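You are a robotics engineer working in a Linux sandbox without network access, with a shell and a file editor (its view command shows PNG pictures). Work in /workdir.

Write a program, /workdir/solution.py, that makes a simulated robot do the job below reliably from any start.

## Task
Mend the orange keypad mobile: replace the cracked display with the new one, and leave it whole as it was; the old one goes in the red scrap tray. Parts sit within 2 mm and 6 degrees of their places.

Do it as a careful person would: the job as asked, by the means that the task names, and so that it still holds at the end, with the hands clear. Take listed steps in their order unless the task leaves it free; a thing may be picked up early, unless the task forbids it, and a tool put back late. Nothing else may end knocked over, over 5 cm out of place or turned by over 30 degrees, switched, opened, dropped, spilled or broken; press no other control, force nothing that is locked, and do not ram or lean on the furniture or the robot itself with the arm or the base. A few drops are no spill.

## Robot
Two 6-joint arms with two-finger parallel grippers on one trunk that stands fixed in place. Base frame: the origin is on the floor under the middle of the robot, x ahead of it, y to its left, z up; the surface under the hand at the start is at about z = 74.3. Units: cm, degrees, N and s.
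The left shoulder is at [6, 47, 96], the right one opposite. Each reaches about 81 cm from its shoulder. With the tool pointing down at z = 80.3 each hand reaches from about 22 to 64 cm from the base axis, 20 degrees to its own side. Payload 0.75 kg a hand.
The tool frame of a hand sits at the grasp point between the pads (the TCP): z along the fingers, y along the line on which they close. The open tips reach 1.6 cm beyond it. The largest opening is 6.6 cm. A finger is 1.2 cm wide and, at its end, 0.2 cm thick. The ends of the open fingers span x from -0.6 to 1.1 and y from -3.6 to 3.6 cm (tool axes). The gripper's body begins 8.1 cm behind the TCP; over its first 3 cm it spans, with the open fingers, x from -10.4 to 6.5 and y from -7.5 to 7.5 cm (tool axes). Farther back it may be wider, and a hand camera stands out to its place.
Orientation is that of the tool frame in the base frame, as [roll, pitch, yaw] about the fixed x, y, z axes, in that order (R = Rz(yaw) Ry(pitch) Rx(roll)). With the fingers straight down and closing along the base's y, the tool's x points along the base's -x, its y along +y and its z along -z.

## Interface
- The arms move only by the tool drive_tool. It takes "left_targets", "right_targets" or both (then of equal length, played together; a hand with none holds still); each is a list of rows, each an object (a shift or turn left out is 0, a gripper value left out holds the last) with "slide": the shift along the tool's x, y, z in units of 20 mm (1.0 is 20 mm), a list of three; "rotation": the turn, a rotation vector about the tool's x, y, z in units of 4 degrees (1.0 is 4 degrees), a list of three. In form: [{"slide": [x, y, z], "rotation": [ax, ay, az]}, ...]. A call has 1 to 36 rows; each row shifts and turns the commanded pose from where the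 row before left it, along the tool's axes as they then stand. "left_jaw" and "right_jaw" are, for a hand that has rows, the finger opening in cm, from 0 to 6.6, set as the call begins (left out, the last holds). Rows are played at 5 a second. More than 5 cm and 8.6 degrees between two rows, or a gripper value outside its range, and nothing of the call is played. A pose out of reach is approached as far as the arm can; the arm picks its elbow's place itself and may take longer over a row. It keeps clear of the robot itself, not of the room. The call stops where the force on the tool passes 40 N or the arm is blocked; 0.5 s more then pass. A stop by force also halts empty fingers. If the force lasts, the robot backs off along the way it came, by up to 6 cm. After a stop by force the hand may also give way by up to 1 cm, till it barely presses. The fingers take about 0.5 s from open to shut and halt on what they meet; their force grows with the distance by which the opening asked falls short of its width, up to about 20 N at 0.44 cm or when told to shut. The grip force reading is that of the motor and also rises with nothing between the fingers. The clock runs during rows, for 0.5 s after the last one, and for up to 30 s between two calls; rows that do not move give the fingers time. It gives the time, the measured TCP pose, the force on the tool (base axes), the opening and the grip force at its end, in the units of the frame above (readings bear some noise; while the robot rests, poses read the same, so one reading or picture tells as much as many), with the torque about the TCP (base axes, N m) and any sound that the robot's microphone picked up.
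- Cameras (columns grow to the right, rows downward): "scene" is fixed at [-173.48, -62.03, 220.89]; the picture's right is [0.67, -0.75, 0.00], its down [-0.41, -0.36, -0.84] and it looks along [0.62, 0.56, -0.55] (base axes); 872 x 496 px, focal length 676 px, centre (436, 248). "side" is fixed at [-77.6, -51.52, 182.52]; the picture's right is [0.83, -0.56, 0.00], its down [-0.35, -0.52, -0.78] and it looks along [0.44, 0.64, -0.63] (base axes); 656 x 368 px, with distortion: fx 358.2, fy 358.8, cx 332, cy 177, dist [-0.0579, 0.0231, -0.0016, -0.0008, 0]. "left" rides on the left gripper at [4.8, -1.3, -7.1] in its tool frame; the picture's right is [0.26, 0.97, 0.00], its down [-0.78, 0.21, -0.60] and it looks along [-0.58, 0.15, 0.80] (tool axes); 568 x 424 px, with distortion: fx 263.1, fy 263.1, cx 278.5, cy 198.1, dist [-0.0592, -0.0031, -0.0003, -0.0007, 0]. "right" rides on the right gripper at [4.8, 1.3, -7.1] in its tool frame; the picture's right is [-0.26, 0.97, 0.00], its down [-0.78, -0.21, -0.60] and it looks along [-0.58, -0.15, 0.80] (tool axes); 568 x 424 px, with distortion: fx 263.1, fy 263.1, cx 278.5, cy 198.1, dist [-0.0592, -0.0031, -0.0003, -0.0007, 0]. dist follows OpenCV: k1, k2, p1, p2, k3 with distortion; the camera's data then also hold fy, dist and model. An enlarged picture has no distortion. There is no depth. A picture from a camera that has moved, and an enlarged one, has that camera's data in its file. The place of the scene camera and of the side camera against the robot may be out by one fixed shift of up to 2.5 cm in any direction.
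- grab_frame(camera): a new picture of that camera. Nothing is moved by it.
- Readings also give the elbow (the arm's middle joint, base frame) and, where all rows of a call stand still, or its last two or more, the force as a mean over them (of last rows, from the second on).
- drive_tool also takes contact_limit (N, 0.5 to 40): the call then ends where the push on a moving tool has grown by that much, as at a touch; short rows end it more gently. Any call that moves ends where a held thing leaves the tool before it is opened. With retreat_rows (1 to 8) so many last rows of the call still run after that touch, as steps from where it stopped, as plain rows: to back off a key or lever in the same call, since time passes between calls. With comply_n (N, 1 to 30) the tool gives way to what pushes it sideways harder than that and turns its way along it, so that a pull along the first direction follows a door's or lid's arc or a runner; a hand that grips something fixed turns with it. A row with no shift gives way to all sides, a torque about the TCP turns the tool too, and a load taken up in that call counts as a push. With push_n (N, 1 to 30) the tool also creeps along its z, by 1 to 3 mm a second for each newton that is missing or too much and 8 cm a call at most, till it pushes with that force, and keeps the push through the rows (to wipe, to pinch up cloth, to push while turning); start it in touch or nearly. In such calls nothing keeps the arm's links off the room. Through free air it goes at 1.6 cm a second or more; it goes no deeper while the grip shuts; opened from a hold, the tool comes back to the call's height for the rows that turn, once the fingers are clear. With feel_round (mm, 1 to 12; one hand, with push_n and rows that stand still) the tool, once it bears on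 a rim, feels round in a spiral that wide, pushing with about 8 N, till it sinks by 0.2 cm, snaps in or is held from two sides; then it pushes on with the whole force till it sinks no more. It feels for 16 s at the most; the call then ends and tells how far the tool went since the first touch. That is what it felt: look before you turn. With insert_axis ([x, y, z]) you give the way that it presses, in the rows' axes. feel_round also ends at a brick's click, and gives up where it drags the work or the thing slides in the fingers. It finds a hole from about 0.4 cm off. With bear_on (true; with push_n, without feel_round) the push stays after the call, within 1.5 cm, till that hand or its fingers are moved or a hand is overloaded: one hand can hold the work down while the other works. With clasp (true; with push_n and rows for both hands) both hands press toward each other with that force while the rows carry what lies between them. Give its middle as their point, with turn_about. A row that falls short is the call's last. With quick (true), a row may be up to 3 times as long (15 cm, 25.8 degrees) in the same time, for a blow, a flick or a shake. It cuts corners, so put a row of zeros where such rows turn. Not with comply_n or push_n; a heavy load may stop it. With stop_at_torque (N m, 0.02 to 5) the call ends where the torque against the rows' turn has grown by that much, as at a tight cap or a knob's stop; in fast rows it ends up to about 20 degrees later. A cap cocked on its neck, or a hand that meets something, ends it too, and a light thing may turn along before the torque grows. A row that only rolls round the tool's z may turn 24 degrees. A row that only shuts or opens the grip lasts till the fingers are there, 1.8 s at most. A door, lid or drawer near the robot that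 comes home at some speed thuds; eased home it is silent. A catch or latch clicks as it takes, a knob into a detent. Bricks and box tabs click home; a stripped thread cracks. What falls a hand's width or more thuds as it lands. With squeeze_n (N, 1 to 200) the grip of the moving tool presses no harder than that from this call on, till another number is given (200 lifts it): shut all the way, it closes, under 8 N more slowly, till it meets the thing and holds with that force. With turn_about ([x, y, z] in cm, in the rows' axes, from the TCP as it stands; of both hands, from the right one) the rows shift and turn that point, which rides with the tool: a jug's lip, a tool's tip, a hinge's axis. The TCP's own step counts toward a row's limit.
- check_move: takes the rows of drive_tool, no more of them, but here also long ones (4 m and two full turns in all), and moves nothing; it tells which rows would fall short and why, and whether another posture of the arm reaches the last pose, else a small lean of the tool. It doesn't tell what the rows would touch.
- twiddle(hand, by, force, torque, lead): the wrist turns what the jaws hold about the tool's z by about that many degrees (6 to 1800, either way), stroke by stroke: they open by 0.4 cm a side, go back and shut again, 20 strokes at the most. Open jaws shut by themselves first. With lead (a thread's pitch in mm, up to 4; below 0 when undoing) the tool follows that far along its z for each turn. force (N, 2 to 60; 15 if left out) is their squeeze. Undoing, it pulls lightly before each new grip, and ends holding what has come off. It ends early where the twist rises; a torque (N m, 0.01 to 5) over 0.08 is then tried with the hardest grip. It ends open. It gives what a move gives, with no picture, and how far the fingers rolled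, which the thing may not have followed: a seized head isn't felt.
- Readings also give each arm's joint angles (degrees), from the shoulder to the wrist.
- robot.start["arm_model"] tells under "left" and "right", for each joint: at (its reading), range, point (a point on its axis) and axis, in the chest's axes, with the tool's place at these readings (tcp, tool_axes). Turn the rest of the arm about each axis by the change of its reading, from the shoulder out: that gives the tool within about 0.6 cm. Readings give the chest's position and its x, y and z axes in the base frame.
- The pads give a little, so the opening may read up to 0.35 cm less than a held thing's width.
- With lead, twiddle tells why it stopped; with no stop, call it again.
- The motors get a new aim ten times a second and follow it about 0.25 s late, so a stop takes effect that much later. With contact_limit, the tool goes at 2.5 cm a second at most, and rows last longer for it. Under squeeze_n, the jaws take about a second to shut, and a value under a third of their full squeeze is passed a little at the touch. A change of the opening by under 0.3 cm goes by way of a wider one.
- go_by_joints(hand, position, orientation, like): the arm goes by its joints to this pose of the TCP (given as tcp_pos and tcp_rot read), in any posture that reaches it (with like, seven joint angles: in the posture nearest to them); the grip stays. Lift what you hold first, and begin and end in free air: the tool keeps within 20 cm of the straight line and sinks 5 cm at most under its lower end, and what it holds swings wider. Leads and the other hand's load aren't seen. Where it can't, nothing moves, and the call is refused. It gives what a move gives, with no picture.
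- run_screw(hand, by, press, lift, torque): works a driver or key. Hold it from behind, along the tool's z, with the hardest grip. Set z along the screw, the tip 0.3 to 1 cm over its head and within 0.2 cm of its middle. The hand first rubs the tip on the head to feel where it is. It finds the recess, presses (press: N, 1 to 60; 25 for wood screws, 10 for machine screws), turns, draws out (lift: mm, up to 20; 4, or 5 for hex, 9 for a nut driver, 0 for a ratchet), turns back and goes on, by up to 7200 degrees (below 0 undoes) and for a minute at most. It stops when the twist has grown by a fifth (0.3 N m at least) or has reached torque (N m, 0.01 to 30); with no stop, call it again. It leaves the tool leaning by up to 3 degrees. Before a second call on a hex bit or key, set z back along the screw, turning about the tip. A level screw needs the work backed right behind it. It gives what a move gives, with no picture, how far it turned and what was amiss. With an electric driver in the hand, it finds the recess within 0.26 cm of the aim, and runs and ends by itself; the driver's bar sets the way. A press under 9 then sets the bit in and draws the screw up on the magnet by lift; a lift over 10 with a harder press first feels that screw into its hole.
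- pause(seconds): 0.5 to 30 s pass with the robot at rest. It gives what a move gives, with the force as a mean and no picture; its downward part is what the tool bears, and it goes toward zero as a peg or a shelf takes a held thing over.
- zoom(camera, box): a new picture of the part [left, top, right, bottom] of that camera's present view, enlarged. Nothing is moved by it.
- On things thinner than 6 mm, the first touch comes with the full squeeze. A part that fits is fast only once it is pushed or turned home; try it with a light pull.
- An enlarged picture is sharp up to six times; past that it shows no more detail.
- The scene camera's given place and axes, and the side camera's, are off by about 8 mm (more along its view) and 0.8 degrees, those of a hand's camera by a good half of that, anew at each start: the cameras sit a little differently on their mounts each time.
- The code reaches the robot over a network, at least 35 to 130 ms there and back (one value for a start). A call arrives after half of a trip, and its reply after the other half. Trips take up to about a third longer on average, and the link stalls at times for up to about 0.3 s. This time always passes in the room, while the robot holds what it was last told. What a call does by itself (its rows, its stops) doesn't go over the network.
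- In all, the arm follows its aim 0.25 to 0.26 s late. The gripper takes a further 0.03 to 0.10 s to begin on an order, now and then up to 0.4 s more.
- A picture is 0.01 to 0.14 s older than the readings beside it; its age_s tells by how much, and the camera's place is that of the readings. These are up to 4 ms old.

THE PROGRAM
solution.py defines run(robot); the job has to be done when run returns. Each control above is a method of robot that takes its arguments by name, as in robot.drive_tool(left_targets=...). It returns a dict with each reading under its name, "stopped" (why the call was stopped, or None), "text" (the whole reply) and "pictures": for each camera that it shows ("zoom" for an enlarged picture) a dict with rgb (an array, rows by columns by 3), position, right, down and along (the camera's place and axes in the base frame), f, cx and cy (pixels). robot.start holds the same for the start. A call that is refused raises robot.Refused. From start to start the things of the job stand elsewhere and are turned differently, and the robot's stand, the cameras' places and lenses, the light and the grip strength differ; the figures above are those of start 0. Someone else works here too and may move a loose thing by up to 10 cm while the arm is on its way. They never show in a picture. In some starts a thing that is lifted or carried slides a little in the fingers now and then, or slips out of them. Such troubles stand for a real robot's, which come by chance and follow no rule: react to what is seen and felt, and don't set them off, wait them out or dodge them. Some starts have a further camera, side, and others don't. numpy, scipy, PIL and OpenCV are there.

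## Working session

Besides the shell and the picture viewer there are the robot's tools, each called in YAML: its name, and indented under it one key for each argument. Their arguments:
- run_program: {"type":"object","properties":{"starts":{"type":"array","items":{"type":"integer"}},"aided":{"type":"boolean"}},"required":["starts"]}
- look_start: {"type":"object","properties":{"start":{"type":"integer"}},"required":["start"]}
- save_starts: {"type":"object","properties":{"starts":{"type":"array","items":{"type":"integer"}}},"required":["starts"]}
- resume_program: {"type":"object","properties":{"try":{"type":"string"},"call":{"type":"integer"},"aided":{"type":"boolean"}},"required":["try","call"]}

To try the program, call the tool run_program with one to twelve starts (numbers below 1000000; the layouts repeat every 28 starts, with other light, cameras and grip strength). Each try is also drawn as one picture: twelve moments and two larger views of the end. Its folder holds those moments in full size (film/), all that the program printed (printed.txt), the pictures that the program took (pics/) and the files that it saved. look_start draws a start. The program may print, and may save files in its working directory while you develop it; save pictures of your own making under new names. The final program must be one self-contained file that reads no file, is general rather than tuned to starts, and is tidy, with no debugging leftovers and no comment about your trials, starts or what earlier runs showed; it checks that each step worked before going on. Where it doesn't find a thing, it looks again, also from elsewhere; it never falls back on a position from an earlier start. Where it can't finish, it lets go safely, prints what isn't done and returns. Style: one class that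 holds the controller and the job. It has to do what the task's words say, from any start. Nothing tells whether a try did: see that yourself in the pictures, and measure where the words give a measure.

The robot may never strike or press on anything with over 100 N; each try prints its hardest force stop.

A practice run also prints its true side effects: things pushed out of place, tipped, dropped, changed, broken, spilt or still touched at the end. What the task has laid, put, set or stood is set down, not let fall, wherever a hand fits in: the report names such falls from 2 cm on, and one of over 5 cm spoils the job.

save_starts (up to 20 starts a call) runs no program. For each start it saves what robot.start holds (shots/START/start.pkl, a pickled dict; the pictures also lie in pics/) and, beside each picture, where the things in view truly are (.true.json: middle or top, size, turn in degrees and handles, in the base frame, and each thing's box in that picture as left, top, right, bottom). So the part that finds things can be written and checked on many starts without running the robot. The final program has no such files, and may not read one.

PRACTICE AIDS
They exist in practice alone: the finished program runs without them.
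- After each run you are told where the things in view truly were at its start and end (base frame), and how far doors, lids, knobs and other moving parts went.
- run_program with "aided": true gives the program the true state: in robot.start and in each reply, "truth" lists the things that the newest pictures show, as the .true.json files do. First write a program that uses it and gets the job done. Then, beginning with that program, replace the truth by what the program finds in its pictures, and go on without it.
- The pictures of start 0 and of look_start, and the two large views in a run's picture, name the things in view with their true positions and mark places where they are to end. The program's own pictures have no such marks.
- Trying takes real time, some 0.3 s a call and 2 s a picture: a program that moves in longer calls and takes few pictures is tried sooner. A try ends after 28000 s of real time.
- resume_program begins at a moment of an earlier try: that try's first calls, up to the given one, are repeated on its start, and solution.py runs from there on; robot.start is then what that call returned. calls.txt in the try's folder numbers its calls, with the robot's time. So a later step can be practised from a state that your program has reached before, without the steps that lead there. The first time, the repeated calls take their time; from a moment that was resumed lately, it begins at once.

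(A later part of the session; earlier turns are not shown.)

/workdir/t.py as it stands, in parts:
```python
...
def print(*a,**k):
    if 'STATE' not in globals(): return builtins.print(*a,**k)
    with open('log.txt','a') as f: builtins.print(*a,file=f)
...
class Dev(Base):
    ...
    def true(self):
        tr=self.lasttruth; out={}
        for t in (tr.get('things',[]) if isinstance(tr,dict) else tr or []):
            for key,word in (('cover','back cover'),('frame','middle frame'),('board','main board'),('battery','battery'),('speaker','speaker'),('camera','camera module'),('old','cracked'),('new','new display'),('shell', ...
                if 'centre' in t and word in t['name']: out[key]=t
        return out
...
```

```bash
cd /workdir && cat dev/x.py dev/devbase.py dev/dbg.py dev/ld.py dev/e16.py
```

```text
def goto(S,arm,G,tol=.1,tries=3,step=.6,**k):
    for _ in range(tries):
        S.glide(arm,[G],step,**k); g=gap(S.tip(arm),G)
        if np.abs(g[:3]).max()<tol and abs(g[5])<.5: break
def up(dz,dx=0,dy=0): return pose(None,(dx,dy,dz))
def hold_pose(name): x,z,w=GRIPS[name]; return grip_pose(1,20 if name in ('camera','speaker','old') else 15,(x,0,z))
def relax(S,L,jaw=None,rows=3,**k): S.play(L,[forward(L.chain,L.q+L.sag)]*rows,jaw,**k)
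def inhand(S,L,pic=None,span=0):
    n=L.held; pic=pic or S.closeup(L,S.corners(n))
    f=S.measure(L,pic,n,[.15,.05,.1,1,3,1],span); L.grasp=inv(S.tip(L))@f.pose; S.parts[n].T=f.pose
    print('   grasp off nominal',untwist(hold_pose(n)@L.grasp).round(2)); return f
def pick(S,L,name,**k):
    part=S.parts[name]; w=GRIPS[name][2]; H=hold_pose(name)
    S.glide(L,[up(2)@part.T@H],jaw=min(w+1.2,6.6))
    pic=S.closeup(L,S.corners(name,pad=.5))
    if part.state=='seated': S.fix(L,pic,S.seated(),.3)
    f=S.measure(L,pic,name,[.5,.5,.2,.5,.5,5],.6 if part.state!='seated' else 0,(-4,0,4)); part.T=f.pose
    goto(S,L,part.T@H); relax(S,L,0,5,**k); S.st(L,'shut')
    L.held=name; L.grasp=inv(S.tip(L))@part.T; part.state='held'
    S.glide(L,[up(1.2)@S.tip(L)],.3); inhand(S,L,span=.2)
def carry(S,L,T,**k): S.glide(L,[t@inv(L.grasp) for t in T],**k)
def seat(n): return pose(None,SEATS[n])
def off(S,n): return untwist(inv(seat(n))@S.parts[n].T).round(2)
def check(S,L,tag='',span=0):
    n=L.held; pic=S.closeup(L,np.vstack([S.corners(n),[(x+SEATS[n][0],y,0) for x in (-3,3) for y in (-3.8,3.8)]]))
    S.fix(L,pic,S.seated(),span); inhand(S,L,pic); print('CHECK',tag,off(S,n),'F',L.force,'w',L.width); S.truth(n,'frame')
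def let_go(S,L):
    n=L.held; relax(S,L,min(GRIPS[n][2]+1,6.6)); L.held=None; S.parts[n].state='loose'
    S.glide(L,[up(2)@S.tip(L)],.5)
def restore(S,seated,**loose):
    S.parts={n:NS(shape=SHAPES[n],T=seat(n),state='seated') for n in seated}
    for n,(x,y) in loose.items(): S.parts[n]=NS(shape=SHAPES[n],T=pose(None,(x,y,-2)),state='loose')
    for a in S.arms.values():
        a.lens=NS(f=np.array([263.1,263.1]),c=np.array([278.,197.6]),k=np.array([-0.0592,-0.0031,-0.0003,-0.0007,0]),size=np.array([568,424]))
def tilt(n,dx,dy,dz,roll=0,pitch=0,yaw=0): return up(dz,dx,dy)@seat(n)@twist(np.array([0,0,0,roll,pitch,yaw],float))
def circle(S,L,n,e,rim=.5,r0=.22):
    goto(S,L,tilt(n,*e,rim+.2)@inv(L.grasp),.12,2,.3); a=off(S,n)
    N=20; path=[]
    for i in range(N):
        u=i/(N-1); r=r0*min(1,u*6)*(1-.75*u); t=i*2*np.pi/7
        path.append(tilt(n,e[0]+r*np.cos(t),e[1]+r*np.sin(t),rim+.1-(rim+.15)*min(1,u*1.6)))
    carry(S,L,path+[tilt(n,*e,-.1)]); return a
def corner(S,L,n,e,rim=.5,sx=1,sy=1,pitch=4,roll=3,o=.2,over=.25):
    hx,hy=S.parts[n].shape.hi.max(0)[:2]; dip=hx*np.radians(pitch)+hy*np.radians(roll)
    P=lambda s,z,k:tilt(n,e[0]+sx*s,e[1]+sy*s,z,-sy*roll*k,sx*pitch*k)
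    goto(S,L,P(-o,rim+dip+.15,1)@inv(L.grasp),.12,2,.3); a=off(S,n)
    carry(S,L,[P(-o,rim-.1,1),P(over,rim-.25,1),P(over,.1,.5),P(over*.5,0,0),P(0,-.1,0)],step=.12); return a
def park(S,L,x,y):
    n=L.held; T=pose(None,(x,y,-2)); z=S.parts[n].T[2,3]+2
    carry(S,L,[up(z)@T,up(.8)@T]); carry(S,L,[up(-.1)@T],step=.3); let_go(S,L); S.parts[n].T=T
    S.glide(L,[up(3)@S.tip(L)])
def press(S,L,x,z,deep=(.3,.8,1.5,2.5),y=0):
    goto(S,L,grip_pose(1,20,(x,y,z+.6)),jaw=0)
    S.glide(L,[grip_pose(1,20,(x,y,z+.15))],.2); q=L.q.copy()
    for d in deep:
        S.play(L,[forward(L.chain,q+L.sag+[0,.95+d,d*.3,0,0,0])]*2); S.st(L,'  press %.1f'%d)
    S.glide(L,[grip_pose(1,20,(x,y,z+1.2))],.3)
import pickle,time,base64,zlib
np.set_printoptions(precision=3,suppress=True,linewidth=200)
import builtins
def print(*a,**k):
    if 'STATE' not in globals(): return builtins.print(*a,**k)
    with open('log.txt','a') as f: builtins.print(*a,file=f)
class Counted:
    def __init__(self,robot,n=0): self.r=robot; self.n=n; self.start=robot.start; self.Refused=robot.Refused
    def __getattr__(self,name):
        f=getattr(self.r,name)
        def call(**k):
            self.n+=1
            return f(**k)
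        return call
class Dev(Base):
    def __init__(self,robot,state=None):
        self.log=[]; self.nshown=0; self.cks={}
        if state is None: super().__init__(Counted(robot))
        else:
            d=pickle.loads(zlib.decompress(base64.b64decode(state)))
            self.robot=Counted(robot,d.pop('ncall')); self.__dict__.update(d)
            for n,p in self.parts.items(): p.shape=SHAPES.get(n)
    def ck(self,name):
        d={k:v for k,v in self.__dict__.items() if k not in ('robot','log','cks')}
        d['reply']={k:v for k,v in d['reply'].items() if k not in ('pictures','truth')}
        d['parts']={n:NS(**{k:v for k,v in vars(p).items() if k!='shape'}) for n,p in self.parts.items()}
        d['ncall']=self.robot.n
        self.cks[name]=(self.robot.n,base64.b64encode(zlib.compress(pickle.dumps(d))).decode()); print('CK',name,'call',self.robot.n)
    def note(self,arm,tag):
        r=self.reply
        self.log.append(dict(tag=tag,side=arm.side,q=arm.q.copy(),qc=inverse(arm.chain,arm.aim,arm.q),tip=self.tip(arm),r={k:v for k,v in r.items() if k!='pictures'}))
        extra=[l for l in r['text'].split('\n') if not l.startswith(('left_','right_','time','chest','stops so far','left joints','right joints'))]
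        if r.get('stopped') or extra: print('  !',r['time'],r.get('stopped'),extra)
    def snap(self,arm,box=None):
        pic=super().snap(arm,box)
        self.log.append(dict(tag='pic',side=arm.side,pic=dict(rgb=pic.raw,f=pic.f[0],fy=pic.f[1],cx=pic.c[0]+.5,cy=pic.c[1]+.5,dist=pic.k,position=pic.given[:3,3],right=pic.given[:3,0],down=pic.given[:3,1],along=pic.given[:3,2]),q=arm.q.copy(),w=arm.width,mount=arm.mount.copy(),tip=self.tip(arm),time=self.reply['time'],
          parts={n:p.T.copy() for n,p in self.parts.items()},truth=self.lasttruth))
        return pic
    def shown(self,pic,fits,tag):
        self.nshown+=1
        cv2.imwrite(f'v{self.nshown:03d}.jpg',overlay(pic,fits,1,f'{self.nshown} {tag} t={self.reply["time"]}')[:,:,::-1])
    def st(self,arm,tag=''):
        T=self.tip(arm); print(f'{tag} t={self.reply["time"]} tip',T[:3,3].round(2),'w',arm.width,self.reply[arm.side+'_grip_force'],'F',arm.force,'e',(inverse(arm.chain,arm.aim,arm.q)-arm.q).round(1))
    def true(self):
        tr=self.lasttruth; out={}
        for t in (tr.get('things',[]) if isinstance(tr,dict) else tr or []):
            for key,word in (('cover','back cover'),('frame','middle frame'),('board','main board'),('battery','battery'),('speaker','speaker'),('camera','camera module'),('old','cracked'),('new','new display'),('shell','front shell'),('tray','scrap tray')):
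                if 'centre' in t and word in t['name']: out[key]=t
        return out
    def truth(self,*names):
        o=np.array(self.origin)
        print('   T',' | '.join(f"{k} {o[1]-t['centre'][1]:.1f},{t['centre'][0]-o[0]:.1f} z{t['foot_top_z'][0]-76.3:.1f}..{t['foot_top_z'][1]-76.3:.1f} y{t['yaw']+90:.0f} t{t.get('tilt')}" for k,t in self.true().items() if (k in names if names else k not in ('shell','tray','new'))))
    def aid(self):
        self.lasttruth=self.robot.start['truth']; self.origin=self.true()['shell']['centre'][:2]; self.x[:4]=[*self.origin,76.3,-90]
    def dump(self):
        pickle.dump(self.log,open('log.pkl','wb')); pickle.dump(self.cks,open('cks.pkl','wb'))
def rect_view(pic,Tco,z,xr,yr,s):
    xs=np.arange(xr[0],xr[1],1/s); ys=np.arange(yr[1],yr[0],-1/s)
    X=np.stack([*np.meshgrid(xs,ys),np.full((len(ys),len(xs)),z)],-1)
    uv=project(pic,app(Tco,X)).astype('f4')
    return cv2.remap(pic.raw,uv[...,0],uv[...,1],cv2.INTER_CUBIC)
def grid(im,xr,yr,s,step=1):
    im=im.copy()
    for x in np.arange(np.ceil(xr[0]),xr[1],step):
        u=int(round((x-xr[0])*s)); im[::6,min(u,im.shape[1]-1)]=(0,255,0); cv2.putText(im,f'{x:g}',(u+2,11),0,.4,(255,255,0))
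    for y in np.arange(np.ceil(yr[0]+1e-6),yr[1],step):
        v=int(round((yr[1]-y)*s)); im[min(v,len(im)-1),::6]=(0,255,0); cv2.putText(im,f'{y:g}',(2,v-2),0,.4,(255,255,0))
    return im
def overlay(pic,fits,s=1.0,text='',crop=None):
    im=cv2.resize(pic.raw,None,fx=s,fy=s,interpolation=cv2.INTER_CUBIC)
    if pic.hidden is not None:
        for c in cv2.findContours(pic.hidden,cv2.RETR_LIST,cv2.CHAIN_APPROX_SIMPLE)[0]: cv2.polylines(im,[((c+.5)*s).astype(np.int32)],True,(120,120,0))
    for k,f in enumerate(fits):
        if not hasattr(f,'e'): continue
        for uv,n,r,res,g in zip(f.e.uv,f.e.n,f.r,f.res,f.good):
            p=((uv+n*(r-res)+.5)*s-.5).round().astype(int)
            cv2.circle(im,tuple(map(int,p)),1 if s>1.4 else 0,((0,255,0),(0,255,255))[k%2] if g else (255,0,255),-1)
    if crop: im=im[int(crop[1]*s):int(crop[3]*s),int(crop[0]*s):int(crop[2]*s)].copy()
    cv2.putText(im,text,(3,14),0,.45,(255,255,0))
    return im
def tile(ims,cols,out='m.png'):
    h=max(i.shape[0] for i in ims);w=max(i.shape[1] for i in ims); rows=(len(ims)+cols-1)//cols
    M=np.zeros((rows*h,cols*w,3),np.uint8)
    for k,i in enumerate(ims): M[k//cols*h:k//cols*h+i.shape[0],k%cols*w:k%cols*w+i.shape[1]]=i
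    cv2.imwrite(out,M[:,:,::-1])
from scipy.optimize import least_squares
def pnp(pic,T0,X,uv):
    r=least_squares(lambda x:(project(pic,app(T0@twist(x),X))-uv).ravel(),np.zeros(6))
    return T0@twist(r.x)
def tune(views,fixed=(),sig=0.15,thr=0.012,prior_pose=None):
    """views: (pic,scene,moving,fit). Joint linear fit of poses and of the solids' bounds; prints corrections."""
    cols={}; rows=[]; n=6*len(views)
    for v,(pic,scene,moving,f) in enumerate(views):
        e=f.e; Jp=edge_jacobian(pic,e,f.T)
        for k in moving:
            sh,T=scene[k]; m=np.flatnonzero((e.key[:,0]==k)&f.found&(np.abs(f.res)<2.5))
            Jt=edge_jacobian(pic,e,T)[:,:3]
            for i in m:
                s=e.key[i,1]; a=np.clip((sh.P[e.key[i,2]]-sh.lo[s])/(sh.hi[s]-sh.lo[s]),0,1); a[2]=round(a[2])
                if (sh.hi[s]-sh.lo[s])[2]<0.02: a[2]=1
                key=(id(sh),s)
                if key not in cols: cols[key]=(n,sh,s); n+=6
                rows.append((v,Jp[i],cols[key][0],np.r_[Jt[i]*(1-a),Jt[i]*a],f.res[i]))
    A=np.zeros((len(rows),n)); b=np.array([r[4] for r in rows])
    for i,(v,jp,c,js,_) in enumerate(rows): A[i,6*v:6*v+6]=jp; A[i,c:c+6]=js
    pr=np.full(n,1/sig**2); pr[:6*len(views)]=np.tile([1,1,1,.1,.1,.1] if prior_pose is None else 1/np.array(prior_pose)**2,len(views))
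    for sh,s,ii in fixed:
        if (id(sh),s) in cols: pr[cols[(id(sh),s)][0]+np.array(ii)]=1e8
    x=np.zeros(n)
    for sc in (1.5,.8,.5,.5):
        w=1/(1+((b-A@x)/sc)**2)**2/0.6**2; H=A.T@(A*w[:,None])+np.diag(pr); x=np.linalg.solve(H,A.T@(w*b))
    sd=np.sqrt(np.diag(inv(H))); print('median |res|',np.median(np.abs(b)).round(3),'->',np.median(np.abs(b-A@x)).round(3))
    names={id(v):k for k,v in globals().items() if isinstance(v,NS)}
    for (c,sh,s) in sorted(cols.values(),key=lambda t:(id(t[1]),t[2])):
        old=np.r_[sh.lo[s],sh.hi[s]]; o=[0,3,1,4,2,5]
        print(names.get(id(sh)),s,sh.solids[s].colour,int((np.abs(A[:,c:c+6]).sum(1)>0).sum()),' '.join(('xyz'[k//2]+':' if k%2==0 else '')+(f'{old[j]:.2f}'+('?' if sd[c+j]>0.05 else '' if abs(x[c+j])<thr else f'>{old[j]+x[c+j]:.2f}')) for k,j in enumerate(o)))
def loadpics(run):
    L=pickle.load(open(glob.glob(f'runs/{run}*/log.pkl')[0],'rb')); out=[]
    for l in L:
        if l['tag']!='pic': continue
        pic=picture(l['pic']); pic.l=l; pic.C=inv(l['tip']@l['mount']); pic.hidden=finger_mask(pic,inv(l['mount']),l['w']); out.append(pic)
    return out
import glob
def RV(pic,z,xr=(-7.6,7.6),yr=(-3.4,3.4),s=85,gamma=1):
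    C=refine(pic,[(JIG,pic.C),(shape([block('black',(-6.6,6.6),(-2.7,2.7),(0,.9),edges='')]),pic.C)],[0],pic.C,[.05]*3+[.2]*3,(3,2)).T
    im=rect_view(pic,C,z,xr,yr,s); im=(255*(im/255.)**gamma).astype(np.uint8)
    return grid(im,xr,yr,s)
def stage(names,C): return [(JIG,C)]+[(SHAPES[n],C@pose(None,SEATS[n])) for n in names]
def run(robot):
    S=Dev(robot,STATE); L=S.arms['left']; rng=np.random.default_rng(1)
    restore(S,'old board frame battery speaker camera'.split(),cover=(-1.8,-16.9))
    try:
        S.glide(L,[grip_pose(1,15,(1,0,4))]); S.fix(L,S.snap(L),S.seated(),.3)
        for n,xy in dict(battery=(8.5,-17),speaker=(-11,-2),camera=(-11,3)).items():
            pick(S,L,n); park(S,L,*xy); S.glide(L,[grip_pose(1,15,(0,0,4.5))])
        for n,xy,rim in (('frame',(-5,-9.3),.65),('board',(-5,8),.4),('old',(7,-9.5),.6)):
            pick(S,L,n); check(S,L,'hover',.3)
            for i,e in enumerate(((0,0),(.15,0),(0,.15),(-.2,-.15))):
                goto(S,L,tilt(n,*e,rim+.25)@inv(L.grasp),.06,3,.3); print('== straight',e,'above',off(S,n))
                for dz in (rim-.15,.15,-.2):
                    carry(S,L,[tilt(n,*e,dz)],step=.15); print('  cmd %.2f'%dz,off(S,n),L.force)
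                check(S,L); relax(S,L); S.glide(L,[up(1.1)@S.tip(L)],.3)
            for i in range(4):
                e=rng.uniform(-.08,.08,2); a=circle(S,L,n,e,rim); print(n,'circle',e.round(2),'above',a,'end',off(S,n),L.force)
                if i==3: check(S,L)
                relax(S,L); S.glide(L,[up(1.1)@S.tip(L)],.3)
            S.glide(L,[up(.5)@S.tip(L)]); park(S,L,*xy); S.glide(L,[grip_pose(1,15,(0,0,4.5))])
    finally: S.dump()
```

```bash
cd /workdir && cat dev/e9.py dev/e13.py; cat mont.py top.py; ls shots/0 shots/0/pics; python3 -c "
import json;print(json.dumps(json.load(open('shots/0/pics/000_left.true.json')),indent=0)[:100])"; ls runs | tail -5; cat runs/022*/log.txt | head -120
```

```text
def run(robot):
    S=Dev(robot,STATE); L=S.arms['left']; R=S.arms['right']; rng=np.random.default_rng(0)
    try:
        S.glide(L,[grip_pose(1,15,(0,0,7))])
        q=L.q+L.sag; q0=L.q.copy()
        def cmd(tag):
            S.command(L,q); print(tag,S.reply['time'],(L.q-q0).round(2),(q-L.q).round(2),L.force)
        cmd('first')
        for j,st,n in ((4,.15,6),(2,.25,7),(3,.2,5),(1,.4,6),(0,.1,5),(5,.2,4)):
            for sg in [-1]*n+[1]*(n+2)+[-1]*2:
                q[j]+=sg*st; cmd(f'j{j}')
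    finally: S.dump()
def run(robot):
    S=Dev(robot,STATE); L=S.arms['left']
    restore(S,'board frame battery speaker camera'.split(),cover=(-1.8,-16.9))
    try:
        n='battery'
        S.glide(L,[grip_pose(1,15,(1,0,4))]); S.fix(L,S.snap(L),S.seated(),.3)
        pick(S,L,n); check(S,L,'hover',.3)
        for dx,dy in ((.12,0),(0,.12),(-.15,-.15)):
            print('=== straight',dx,dy)
            goto(S,L,up(.75,dx,dy)@seat(n)@inv(L.grasp),.06,4,.3); print('above',off(S,n))
            for dz in (.4,0,-.5):
                carry(S,L,[up(dz,dx,dy)@seat(n)],step=.2); print('  cmd',dz,off(S,n),L.force)
            check(S,L,'pressed'); S.glide(L,[up(1.0)@S.tip(L)],.3)
        for dx,dy in ((.15,.1),(-.1,-.15)):
            print('=== feel',dx,dy)
            goto(S,L,up(.65,dx,dy)@seat(n)@inv(L.grasp),.06,4,.3); print('above',off(S,n))
            S.play(L,[L.aim]*3,push_n=5,feel_round=3,insert_axis=list(S.tip(L)[:3,:3].T@[0,0,-1.])); S.st(L); check(S,L,'felt')
            S.glide(L,[up(1.0)@S.tip(L)],.3); S.st(L,'up')
    finally: S.dump()
import sys,cv2,numpy as np
# usage: mont.py out cols scale rot files...
out,cols,scale,rot=sys.argv[1],int(sys.argv[2]),float(sys.argv[3]),int(sys.argv[4])
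ims=[]
for f in sys.argv[5:]:
    im=cv2.imread(f)
    if im is None: continue
    if rot: im=im[::-1,::-1].copy()
    im=cv2.resize(im,None,fx=scale,fy=scale,interpolation=cv2.INTER_AREA if scale<1 else cv2.INTER_CUBIC)
    cv2.putText(im,f.split('/')[-1][:-4],(3,14),0,0.5,(0,255,255),1)
    ims.append(im)
h=max(i.shape[0] for i in ims);w=max(i.shape[1] for i in ims)
rows=(len(ims)+cols-1)//cols
M=np.zeros((rows*h,cols*w,3),np.uint8)
for k,i in enumerate(ims):
    M[k//cols*h:k//cols*h+i.shape[0],k%cols*w:k%cols*w+i.shape[1]]=i
cv2.imwrite(out,M)
import pickle,numpy as np,cv2,sys
def proj(p,X):
    d=X-p['position']
    x,y,z=d@p['right'],d@p['down'],d@p['along']
    x=x/z;y=y/z
    k=p.get('dist',[0]*5); r2=x*x+y*y; s=1+k[0]*r2+k[1]*r2*r2
    u,v=p['cx']+p['f']*x*s,p['cy']+p['f']*y*s
    bad=(z<=0)|(r2>2.2); u[bad]=-9
    return u,v
def top(p,z=74.4,s=6):
    xs=np.arange(70,20,-1/s); ys=np.arange(42,-42,-1/s)
    X=np.stack([*np.meshgrid(xs,ys,indexing='ij'),np.full((len(xs),len(ys)),z)],-1)
    u,v=proj(p,X)
    return cv2.remap(p['rgb'],u.astype('f4'),v.astype('f4'),cv2.INTER_LINEAR)
rows=[]
for s in map(int,sys.argv[1:]):
    d=pickle.load(open(f'shots/{s}/start.pkl','rb'))
    rows.append(np.hstack([top(d['pictures'][c]) for c in ('left','right','scene')]))
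    cv2.putText(rows[-1],str(s),(5,20),0,.7,(255,255,0),2)
cv2.imwrite('m.png',np.vstack(rows)[:,:,::-1])
shots/0:
pics
start.pkl

shots/0/pics:
000_left.json
000_left.png
000_left.true.json
000_right.json
000_right.png
000_right.true.json
000_scene.json
000_scene.png
000_scene.true.json
000_side.json
000_side.png
000_side.true.json
{
"time_s": 0.0,
"things": [
{
"name": "new display",
"centre": [
51.1,
-11.9,
75.1
],
"size": [
5.2
018_start0
019_start0
020_start0
021_start0
022_start0
fix left share 0.82 n 584 jump [-0.02 -0.   -0.02  0.01  0.03  0.04] tip [ 1.   -0.03  3.77]
fix left share 0.79 n 321 jump [ 0.02  0.02  0.03 -0.03 -0.   -0.02] tip [-2.94  0.3   3.76]
   see battery share 0.67 n 138 at [-2.83 -0.    1.01  0.04  0.34  0.01] jump [-0.01 -0.    0.01  0.04  0.34  0.01]
shut t=39.9 tip [-2.86  0.07  1.66] w 3.92 20.3 F [ 3.5 -3.3  1.4] e [ 0.  -1.3 -0.5 -0.2  0.1  0.2]
   see battery share 0.73 n 132 at [-2.81  0.09  2.12  0.27  1.08  0.06] jump [-0.02  0.04 -0.03  0.04  0.56  0.13]
   grasp off nominal [ 0.02 -0.03  0.04 -0.26  0.71  0.28]
fix left share 0.59 n 125 jump [-0.01  0.02 -0.   -0.13  0.1  -0.06] tip [3.36 0.14 3.59]
   see speaker share 0.65 n 71 at [ 3.38  0.01  1.06  0.04 -0.02  0.05] jump [ 0.    0.01  0.06  0.04 -0.02  0.05]
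shut t=60.2 tip [3.53 0.11 1.95] w 2.89 19.5 F [-1.7  1.9  1.8] e [-0.  -1.4  0.1  0.1 -0.7 -0.2]
   see speaker share 0.77 n 64 at [ 3.56  0.25  2.49 -0.23 -2.08 -0.4 ] jump [ 0.1   0.06  0.07 -0.36 -2.03 -0.44]
   grasp off nominal [-0.06 -0.04 -0.1  -0.27 -1.91 -0.1 ]
fix left share 0.63 n 99 jump [-0.01 -0.02  0.06  0.11 -0.14  0.03] tip [5.1  0.02 3.78]
   see camera share 0.63 n 43 at [ 5.2  -0.02  0.88  0.04  0.02  0.08] jump [-0.   -0.02 -0.12  0.04  0.02  0.08]
shut t=80.3 tip [5.28 0.05 1.79] w 1.07 19.8 F [-1.7  1.6  0.6] e [-0.  -1.2 -0.5 -0.2 -0.2  0.3]
   see camera share 0.41 n 12 at [ 5.36  0.14  2.35  0.22  0.42 -0.25] jump [-0.01  0.03  0.04 -0.09  0.61 -0.3 ]
   grasp off nominal [-0.09 -0.03 -0.15 -0.25  0.95 -0.36]
fix left share 0.91 n 478 jump [-0.01 -0.02 -0.08 -0.04 -0.04  0.02] tip [-0.05 -0.03  2.78]
   see frame share 0.85 n 215 at [-0.    0.    0.34 -0.03  0.06  0.02] jump [-0.    0.    0.01 -0.03  0.06  0.02]
shut t=100.0 tip [0.07 0.06 0.97] w 5.37 19.7 F [ 0.9 -0.4  0.6] e [-0.  -1.2 -0.6 -0.1 -0.   0.2]
  ! 101.8 None ['heard: pop']
   see frame share 0.89 n 235 at [ 0.    0.03  1.39 -0.03 -0.02 -0.28] jump [ 0.    0.04  0.01  0.1  -0.27  0.06]
   grasp off nominal [-0.07 -0.02 -0.02  0.06  0.01  0.43]
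fix left share 0.69 n 82 jump [-0.   -0.    0.01  0.02 -0.03  0.02] tip [0.07 0.05 2.02]
   see frame share 0.90 n 235 at [ 0.    0.03  1.4  -0.   -0.08 -0.25] jump [ 0.   -0.    0.    0.   -0.03  0.01]
   grasp off nominal [-0.07 -0.02 -0.02  0.06 -0.01  0.45]
CHECK hover [ 0.    0.03  1.07 -0.   -0.08 -0.25] F [-0.9 -1.  -3.9] w 5.37
   T frame 0.0,0.0 z1.4..2.8 y0 t0
== straight (0, 0) above [-0.1   0.03  0.67 -0.1   0.23 -0.07]
  cmd 0.50 [ 0.13  0.11  0.66  0.18 -0.47  0.22] [ 0.9 -0.3  0.5]
  cmd 0.15 [ 0.03  0.13  0.41  0.29 -0.17 -0.06] [-3.4  4.5  4.7]
  ! 109.2 None ['heard: snap']
  cmd -0.20 [-0.01  0.04  0.02 -0.    0.03  0.07] [-3.4  4.9 10. ]
fix left share 0.97 n 215 jump [-0.   -0.04  0.    0.02 -0.01  0.01] tip [0.06 0.02 0.97]
   see frame share 0.90 n 192 at [-0.01  0.01  0.35 -0.1  -0.12 -0.05] jump [-0.    0.   -0.   -0.12 -0.14 -0.14]
   grasp off nominal [-0.07 -0.01 -0.02 -0.05 -0.16  0.3 ]
CHECK  [-0.01  0.01  0.02 -0.1  -0.12 -0.05] F [-3.4  4.9 10. ] w 5.37
   T frame 0.0,0.0 z0.3..1.8 y0 t0
  ! 112.2 None ['heard: pop']
== straight (0.15, 0) above [ 0.29  0.1   0.97  0.27 -0.44  0.02]
  cmd 0.50 [ 0.2   0.19  0.71  0.37 -0.24  0.15] [-1.   1.   6.7]
  cmd 0.15 [ 0.3   0.29  0.73  0.65 -0.64  0.33] [-3.7  3.4  9.3]
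  cmd -0.20 [ 0.38  0.35  0.71  0.55 -0.74  0.31] [-2.   3.9  9.9]
fix left share 0.88 n 203 jump [-0.    0.02 -0.01  0.01 -0.    0.01] tip [0.44 0.38 1.65]
   see frame share 0.92 n 201 at [ 0.36  0.37  1.06  0.77 -0.23  0.32] jump [-0.01 -0.    0.02  0.21  0.51  0.  ]
   grasp off nominal [-0.08 -0.01  0.    0.15  0.36  0.31]
CHECK  [ 0.36  0.37  0.73  0.77 -0.23  0.32] F [-2.   3.9  9.9] w 5.37
   T frame 0.4,0.4 z1.0..2.5 y0 t1
== straight (0, 0.15) above [-0.09  0.19  0.73  0.01  0.38  0.11]
  cmd 0.50 [ 0.04  0.01  0.47 -0.09 -0.01  0.31] [-0.7  2.1  1.7]
  cmd 0.15 [ 0.05  0.14  0.17  0.01 -0.01  0.14] [-2.9  3.5  2.5]
  cmd -0.20 [ 0.04  0.12  0.1   0.11 -0.01  0.16] [-4.1  4.6  6.5]
fix left share 0.99 n 225 jump [-0.01 -0.01  0.01  0.04 -0.02  0.01] tip [0.11 0.13 1.04]
   see frame share 0.84 n 188 at [ 0.03  0.11  0.43 -0.03  0.05  0.05] jump [ 0.   -0.01 -0.01 -0.18  0.08 -0.12]
   grasp off nominal [-0.08 -0.02 -0.   -0.03  0.44  0.18]
CHECK  [ 0.03  0.11  0.1  -0.03  0.05  0.05] F [-4.1  4.6  6.5] w 5.37
   T frame 0.1,0.1 z0.4..1.9 y0 t0
== straight (-0.2, -0.15) above [-0.26 -0.25  0.76 -0.22  0.25 -0.  ]
  cmd 0.50 [-0.18 -0.07  0.55 -0.11 -0.24 -0.06] [-4.2  3.6  5. ]
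  cmd 0.15 [-0.05 -0.06  0.23  0.37 -0.24 -0.03] [ 0.5 -1.4  3.8]
  cmd -0.20 [-0.03 -0.04  0.1   0.47 -0.44 -0.09] [ 1.9 -1.5  4.8]
fix left share 0.96 n 212 jump [0.   0.01 0.   0.02 0.   0.01] tip [ 0.04 -0.02  1.04]
   see frame share 0.93 n 199 at [-0.04 -0.02  0.45  0.39 -0.18 -0.13] jump [-0.01  0.01  0.02 -0.1   0.25 -0.05]
   grasp off nominal [-0.09 -0.01  0.01 -0.13  0.69  0.14]
CHECK  [-0.04 -0.02  0.12  0.39 -0.18 -0.13] F [ 1.9 -1.5  4.8] w 5.37
   T frame 0.0,0.0 z0.4..1.9 y0 t0
frame circle [0.   0.07] above [-0.12  0.05  0.78 -0.19  0.11 -0.12] end [ 0.15  0.47  0.7   0.68 -0.79  0.03] [-6.7  6.3  8.6]
frame circle [-0.06  0.07] above [-0.19  0.02  0.7  -0.11  0.4   0.11] end [ 0.2   0.34  0.7   0.57 -0.69  0.1 ] [-5.8  6.5  8.9]
  ! 169.6 None ['heard: snap']
frame circle [-0.03 -0.01] above [-0.01  0.05  0.74 -0.01 -0.19  0.24] end [-0.02  0.01  0.03  0.39 -0.48  0.18] [-3.3  2.8  0.6]
  ! 172.4 None ['heard: pop']
  ! 178.2 None ['heard: snap']
frame circle [ 0.05 -0.01] above [ 0.15  0.04  0.91 -0.02  0.    0.03] end [0.   0.01 0.   0.09 0.11 0.08] [-3.2  4.1  6.9]
fix left share 0.98 n 215 jump [-0.01 -0.01  0.    0.01  0.   -0.  ] tip [0.07 0.01 0.92]
   see frame share 0.88 n 190 at [-0.01 -0.    0.35 -0.02 -0.06 -0.08] jump [-0.   -0.    0.01 -0.13 -0.17 -0.16]
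   grasp off nominal [-0.09 -0.02  0.02 -0.26  0.51 -0.02]
CHECK  [-0.01 -0.    0.02 -0.02 -0.06 -0.08] F [-3.2  4.1  6.9] w 5.37
   T frame 0.0,0.0 z0.3..1.8 y0 t0
  ! 181.2 None ['heard: pop']
fix left share 0.74 n 425 jump [ 0.05  0.06  0.02  0.07 -0.02 -0.03] tip [1.54 0.02 3.31]
   see board share 0.76 n 161 at [ 0.03 -0.04  1.   -0.08  0.1  -0.16] jump [ 0.03 -0.04  0.1  -0.08  0.1  -0.16]
shut t=198.1 tip [1.21 0.05 1.29] w 2.98 20.3 F [-1.   0.9 -0.2] e [ 0.1 -1.3 -0.5  0.   0.2  0.1]
   see board share 0.81 n 124 at [ 0.06  0.03  2.   -0.11  0.36 -0.43] jump [-0.03  0.09 -0.02  0.08 -0.13  0.1 ]
   grasp off nominal [-0.01 -0.01 -0.04  0.12 -0.    0.39]
fix left share 0.98 n 158 jump [-0.01 -0.01  0.   -0.01  0.04  0.02] tip [1.26 0.01 2.31]
   see board share 0.82 n 124 at [ 0.05  0.01  1.99 -0.1   0.45 -0.4 ] jump [-0.   -0.   -0.01  0.02  0.05  0.01]
   grasp off nominal [-0.01 -0.01 -0.05  0.14  0.05  0.4 ]
CHECK hover [ 0.05  0.01  1.09 -0.1   0.45 -0.4 ] F [ 0.6 -0.8 -3.5] w 2.98
   T board 0.0,0.0 z1.9..2.4 y0 t0 | frame -4.8,-9.1 z-2.0..-0.6 y-1 t0
== straight (0, 0) above [-0.06 -0.03  0.53 -0.   -0.04  0.05]
  cmd 0.25 [ 0.05  0.07  0.35 -0.   -0.04  0.05] [-5.3  5.2  1.1]
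  cmd 0.15 [-0.    0.03  0.19  0.1  -0.04 -0.02] [ 3.4 -3.6 -0.1]
  cmd -0.20 [ 0.08  0.09  0.04  0.19 -0.34  0.22] [-1.7  2.   7.9]
fix left share 0.90 n 228 jump [-0.01 -0.04  0.   -0.03  0.05  0.01] tip [1.29 0.06 1.27]
   see board share 0.72 n 109 at [0.07 0.05 0.97 0.11 0.24 0.03] jump [ 0.    0.    0.03 -0.06  0.53 -0.2 ]
   grasp off nominal [-0.01 -0.01 -0.02  0.08  0.57  0.2 ]
CHECK  [0.07 0.05 0.07 0.11 0.24 0.03] F [-1.7  2.   7.9] w 2.98
   T board 0.1,0.0 z0.9..1.4 y0 t0 | frame -4.8,-9.1 z-2.0..-0.6 y-1 t0
== straight (0.15, 0) above [ 0.24  0.07  0.81 -0.    0.03  0.08]
  cmd 0.25 [ 0.28  0.15  0.41  0.29 -0.16  0.07] [ 1.3 -1.4  3.2]
  cmd 0.15 [ 0.17  0.08  0.28  0.2  -0.06  0.15] [ 4.8 -4.1  5.1]
  cmd -0.20 [ 0.29  0.17  0.25  0.49 -0.36  0.04] [-2.4  2.9  5.5]
fix left share 0.91 n 222 jump [-0.   -0.    0.    0.    0.04 -0.02] tip [1.49 0.17 1.48]
   see board share 0.78 n 119 at [ 0.28  0.18  1.13  0.54 -1.23  0.13] jump [ 0.    0.01 -0.03  0.05 -0.91  0.11]
   grasp off nominal [-0.01  0.   -0.05  0.13 -0.34  0.31]
CHECK  [ 0.28  0.18  0.23  0.54 -1.23  0.13] F [-2.4  2.9  5.5] w 3.01
   T board 0.3,0.2 z0.9..1.7 y0 t2 | frame -4.8,-9.1 z-2.0..-0.6 y-1 t0
== straight (0, 0.15) above [ 0.09  0.27  1.02  0.15  0.04 -0.13]
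  cmd 0.25 [ 0.08  0.32  0.43  0.44 -0.15  0.06] [ 1.2 -1.2  2.1]
  cmd 0.15 [ 0.09  0.3   0.4   0.25 -0.34  0.02] [-0.9  0.6  3.7]
  cmd -0.20 [ 0.19  0.42  0.35  0.45 -0.55  0.07] [-0.3  0.9  5.9]
fix left share 0.87 n 203 jump [ 0.02  0.02 -0.01  0.02 -0.   -0.02] tip [1.42 0.43 1.57]
   see board share 0.77 n 115 at [ 0.22  0.46  1.36  0.8   0.61 -0.81] jump [ 0.01  0.02  0.12  0.34  1.16 -0.86]
   grasp off nominal [-0.    0.02  0.07  0.47  0.82 -0.55]
CHECK  [ 0.22  0.46  0.46  0.8   0.61 -0.81] F [-0.3  0.9  5.9] w 2.97
   T board 0.2,0.4 z1.2..1.7 y0 t1 | frame -4.8,-9.1 z-2.0..-0.6 y-1 t0
== straight (-0.2, -0.15) above [-0.17 -0.08  0.63  0.12  0.03 -0.05]
  cmd 0.25 [-0.19 -0.06  0.3   0.43 -0.16 -0.15] [ 0.9 -2.7  2.9]
  cmd 0.15 [-0.23 -0.14  0.39  0.04  0.04 -0.27] [-4.1  3.4  1.6]
  cmd -0.20 [-0.1   0.03  0.31  0.42 -0.26 -0.06] [-2.9  3.2  6.1]
fix left share 0.96 n 203 jump [-0.02 -0.01 -0.01  0.    0.04 -0.01] tip [1.08 0.01 1.42]
```

View /workdir/start0/pics/000_left.png

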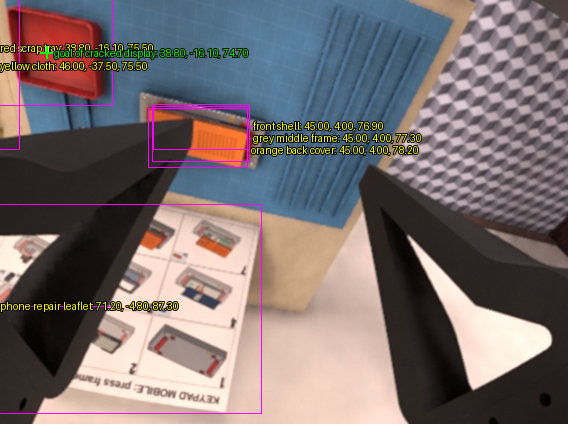

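View /workdir/start0/pics/000_scene.png

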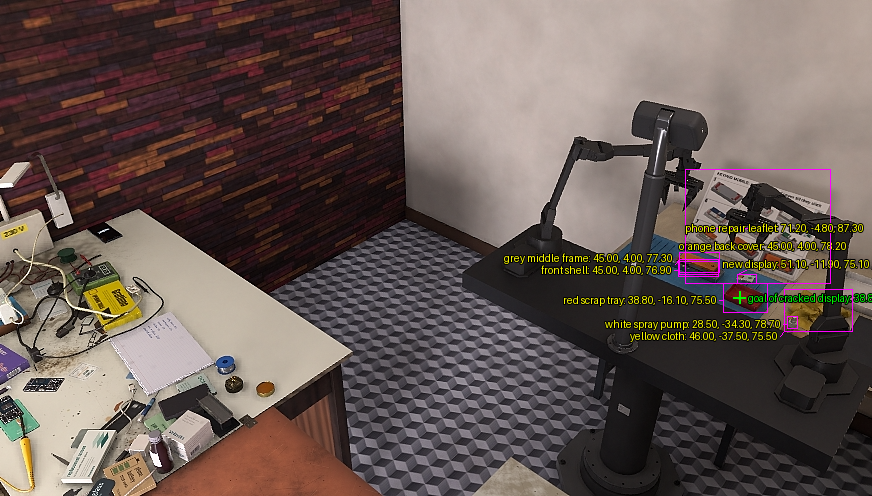

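```bash
cd /workdir && cat lay.py; python3 - <<'E'
import json,glob,pickle,numpy as np
for s in range(28):
    th={}
    for f in glob.glob(f'shots/{s}/pics/*.true.json'):
        for t in json.load(open(f))['things']:
            if 'centre' in t: th[t['name']]=t
    g=lambda w:[t for n,t in th.items() if w in n][0]
    sh=g('front shell'); o=sh['centre']
    def P(w):
        try: t=g(w)
        except: return '-'
        return f"{o[1]-t['centre'][1]:5.1f},{t['centre'][0]-o[0]:5.1f} z{t['foot_top_z'][0]-76.3:4.1f}..{t['foot_top_z'][1]-76.3:4.1f} y{t['yaw']+90:4.0f} t{t.get('tilt')}"
    d=pickle.load(open(f'shots/{s}/start.pkl','rb'))
    print(s,o,sh['yaw'],'| new',P('new disp'),'| tray',P('scrap'), np.round(d['left_tcp_pos']).tolist(),np.round(d['right_tcp_pos']).tolist(),'side' in d['pictures'])
print(json.dumps(list(th.values())[:3]))
E
python3 top.py 0 3 16 24
```

```text
import json,pickle,glob
for s in range(28):
    th={}
    for f in glob.glob(f'shots/{s}/pics/*.true.json'):
        for t in json.load(open(f))['things']:
            if 'centre' in t: th[t['name']]=t
    d=pickle.load(open(f'shots/{s}/start.pkl','rb'))
    print(s,list(d['pictures']),d['left_tcp_pos'],d['right_tcp_pos'], d['chest position'])
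    for n,t in th.items():
        print('    ',n,t['centre'],t.get('size'),t.get('yaw'),t.get('tilt'),t.get('foot_top_z'))
0 [45.0, 4.0, 76.9] -90.0 | new  15.9,  6.1 z-2.0..-0.3 y   1 t13 | tray  20.1, -6.2 z-2.0.. 0.4 y 179 t0 [33.0, 13.0, 105.0] [33.0, -12.0, 99.0] True
1 [45.0, 4.0, 76.9] -90.0 | new  12.8,  8.0 z-2.0..-1.5 y  18 t0 | tray  20.0,-13.0 z-2.0.. 0.4 y  -3 t0 [34.0, 10.0, 99.0] [31.0, -17.0, 108.0] True
2 [45.0, 4.0, 76.9] -90.0 | new  14.1,  3.3 z-2.0..-1.5 y  -3 t0 | tray  20.0,-13.0 z-2.0.. 0.4 y  -3 t0 [40.0, 19.0, 99.0] [27.0, -11.0, 108.0] True
3 [45.0, 14.0, 76.9] -90.0 | new   9.0, -8.1 z-2.0..-1.5 y  12 t0 | tray  20.0,-13.0 z-2.0.. 0.4 y  -3 t0 [40.0, 27.0, 102.0] [35.0, -5.0, 96.0] True
4 [45.0, 4.0, 76.9] -90.0 | new  19.7, -0.7 z-2.0.. 0.1 y  13 t17 | tray  20.0,-13.0 z-2.0.. 0.4 y  -3 t0 [33.0, 11.0, 104.0] [36.0, -21.0, 103.0] True
5 [50.0, 9.0, 76.9] -90.0 | new  19.1,  0.1 z-1.2..-0.7 y   2 t0 | tray  20.0,-13.0 z-2.0.. 0.4 y  -3 t0 [33.0, 13.0, 99.0] [34.0, -9.0, 104.0] True
6 [45.0, 9.0, 76.9] -90.0 | new  13.9,  6.0 z-2.0..-1.5 y -23 t0 | tray  20.0,-13.0 z-2.0.. 0.4 y  -3 t0 [33.0, 13.0, 99.0] [33.0, -11.0, 104.0] True
7 [45.0, 4.0, 76.9] -90.0 | new  15.9,  5.7 z-2.0..-0.3 y  -4 t13 | tray  18.2, -7.4 z-2.0.. 0.4 y 178 t0 [27.0, 9.0, 108.0] [26.0, -12.0, 109.0] True
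8 [45.0, 4.0, 76.9] -90.0 | new  17.7, -2.0 z-2.0..-0.5 y  -4 t13 | tray  20.0,-13.0 z-2.0.. 0.4 y  -3 t0 [33.0, 12.0, 100.0] [36.0, -22.0, 105.0] True
9 [45.0, 4.0, 76.9] -90.0 | new  22.7,  4.4 z-2.0..-0.4 y -12 t10 | tray  20.0,-13.0 z-2.0.. 0.4 y  -3 t0 [34.0, 9.0, 102.0] [32.0, -16.0, 107.0] True
10 [45.0, 4.0, 76.9] -90.0 | new  12.8,  9.8 z-2.0..-1.5 y  -1 t0 | tray  20.0,-13.0 z-2.0.. 0.4 y  -3 t0 [27.0, 11.0, 106.0] [33.0, -13.0, 99.0] True
11 [45.0, -1.0, 76.9] -90.0 | new  21.7, -3.6 z-2.0..-1.5 y  -7 t0 | tray  20.0,-13.0 z-2.0.. 0.4 y  -3 t0 [28.0, 8.0, 108.0] [39.0, -24.0, 101.0] True
12 [45.0, 4.0, 76.9] -90.0 | new  16.0,  6.3 z-2.0..-0.3 y -13 t14 | tray  20.0,-13.0 z-2.0.. 0.4 y  -3 t0 [38.0, 17.0, 98.0] [36.0, -20.0, 102.0] True
13 [45.0, -1.0, 76.9] -90.0 | new  14.9, -0.6 z-2.0..-0.5 y -19 t9 | tray  20.0,-13.0 z-2.0.. 0.4 y  -3 t0 [34.0, 8.0, 100.0] [37.0, -20.0, 104.0] True
14 [45.0, 4.0, 76.9] -90.0 | new  21.9, -1.9 z-2.0..-0.4 y -23 t12 | tray  20.0,-13.0 z-2.0.. 0.4 y  -3 t0 [34.0, 11.0, 100.0] [32.0, -14.0, 105.0] True
15 [45.0, -1.0, 76.9] -90.0 | new  19.0, -4.0 z-2.0..-1.5 y   4 t0 | tray  20.0,-13.0 z-2.0.. 0.4 y  -3 t0 [39.0, 13.0, 96.0] [38.0, -30.0, 107.0] True
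16 [50.0, -6.0, 76.9] -90.0 | new  13.8,  5.8 z-2.0..-1.5 y  -1 t0 | tray  19.9, -5.9 z-2.0.. 0.4 y   0 t0 [35.0, 4.0, 99.0] [42.0, -36.0, 106.0] True
17 [45.0, 9.0, 76.9] -90.0 | new  14.2,  6.3 z-2.0..-0.6 y -33 t10 | tray  20.0,-13.0 z-2.0.. 0.4 y  -3 t0 [45.0, 27.0, 99.0] [38.0, -16.0, 96.0] True
18 [45.0, 4.0, 76.9] -90.0 | new  15.6,  4.2 z-2.0..-0.4 y  -5 t11 | tray  20.0,-13.0 z-2.0.. 0.4 y  -3 t0 [33.0, 12.0, 105.0] [39.0, -16.0, 98.0] True
19 [45.0, -1.0, 76.9] -90.0 | new  19.7,  7.8 z-2.0..-0.4 y -10 t12 | tray  20.0,-13.0 z-2.0.. 0.4 y  -3 t0 [33.0, 12.0, 101.0] [37.0, -29.0, 99.0] True
20 [45.0, -1.0, 76.9] -90.0 | new  13.7,  4.2 z-2.0..-0.8 y  37 t6 | tray  20.0,-13.0 z-2.0.. 0.4 y  -3 t0 [34.0, 10.0, 101.0] [34.0, -24.0, 106.0] True
21 [50.0, -6.0, 76.9] -90.0 | new  12.9,  7.7 z-2.0..-1.5 y  33 t0 | tray  20.9, -7.0 z-2.0.. 0.4 y 185 t0 [35.0, 3.0, 96.0] [33.0, -25.0, 109.0] True
22 [50.0, -6.0, 76.9] -90.0 | new  22.4,  2.9 z-2.0..-0.4 y   0 t12 | tray  20.0,-13.0 z-2.0.. 0.4 y  -3 t0 [29.0, 2.0, 105.0] [33.0, -31.0, 102.0] True
23 [45.0, 14.0, 76.9] -90.0 | new  13.8,  4.1 z-2.0..-1.5 y   8 t0 | tray  20.0,-13.0 z-2.0.. 0.4 y  -3 t0 [31.0, 17.0, 107.0] [35.0, -4.0, 96.0] True
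24 [45.0, -6.0, 76.9] -90.0 | new  16.0,  5.7 z-2.0..-0.3 y -10 t12 | tray  20.0,-13.0 z-2.0.. 0.4 y  -3 t0 [35.0, 4.0, 96.0] [35.0, -30.0, 99.0] True
25 [45.0, 4.0, 76.9] -90.0 | new  16.2, -0.3 z-2.0..-0.2 y  12 t14 | tray  20.0,-13.0 z-2.0.. 0.4 y  -3 t0 [33.0, 12.0, 99.0] [32.0, -15.0, 107.0] True
26 [45.0, -6.0, 76.9] -90.0 | new   8.3, -7.6 z-2.0..-1.5 y  17 t0 | tray  20.0,-13.0 z-2.0.. 0.4 y  -3 t0 [35.0, 2.0, 96.0] [42.0, -34.0, 107.0] True
27 [45.0, 4.0, 76.9] -90.0 | new  22.3, -0.2 z-2.0..-0.4 y   8 t11 | tray  20.0,-13.0 z-2.0.. 0.4 y  -3 t0 [32.0, 14.0, 102.0] [39.0, -16.0, 98.0] True
[{"name": "new display", "centre": [44.8, -18.3, 75.1], "size": [5.2, 4.2, 0.5], "yaw": -82.0, "tilt": 11, "foot_top_z": [74.3, 75.9], "box": [34, 95, 74, 132]}, {"name": "front shell", "centre": [45.0, 4.0, 76.9], "size": [13.2, 5.4, 1.3], "yaw": -90.0, "tilt": 0, "foot_top_z": [76.3, 77.6], "box": [154, 120, 251, 172]}, {"name": "grey middle frame", "centre": [45.0, 4.0, 77.3], "size": [13.2, 5.4, 1.4], "yaw": -90.0, "tilt": 0, "foot_top_z": [76.6, 78.1], "box": [153, 123, 250, 170]}]
```

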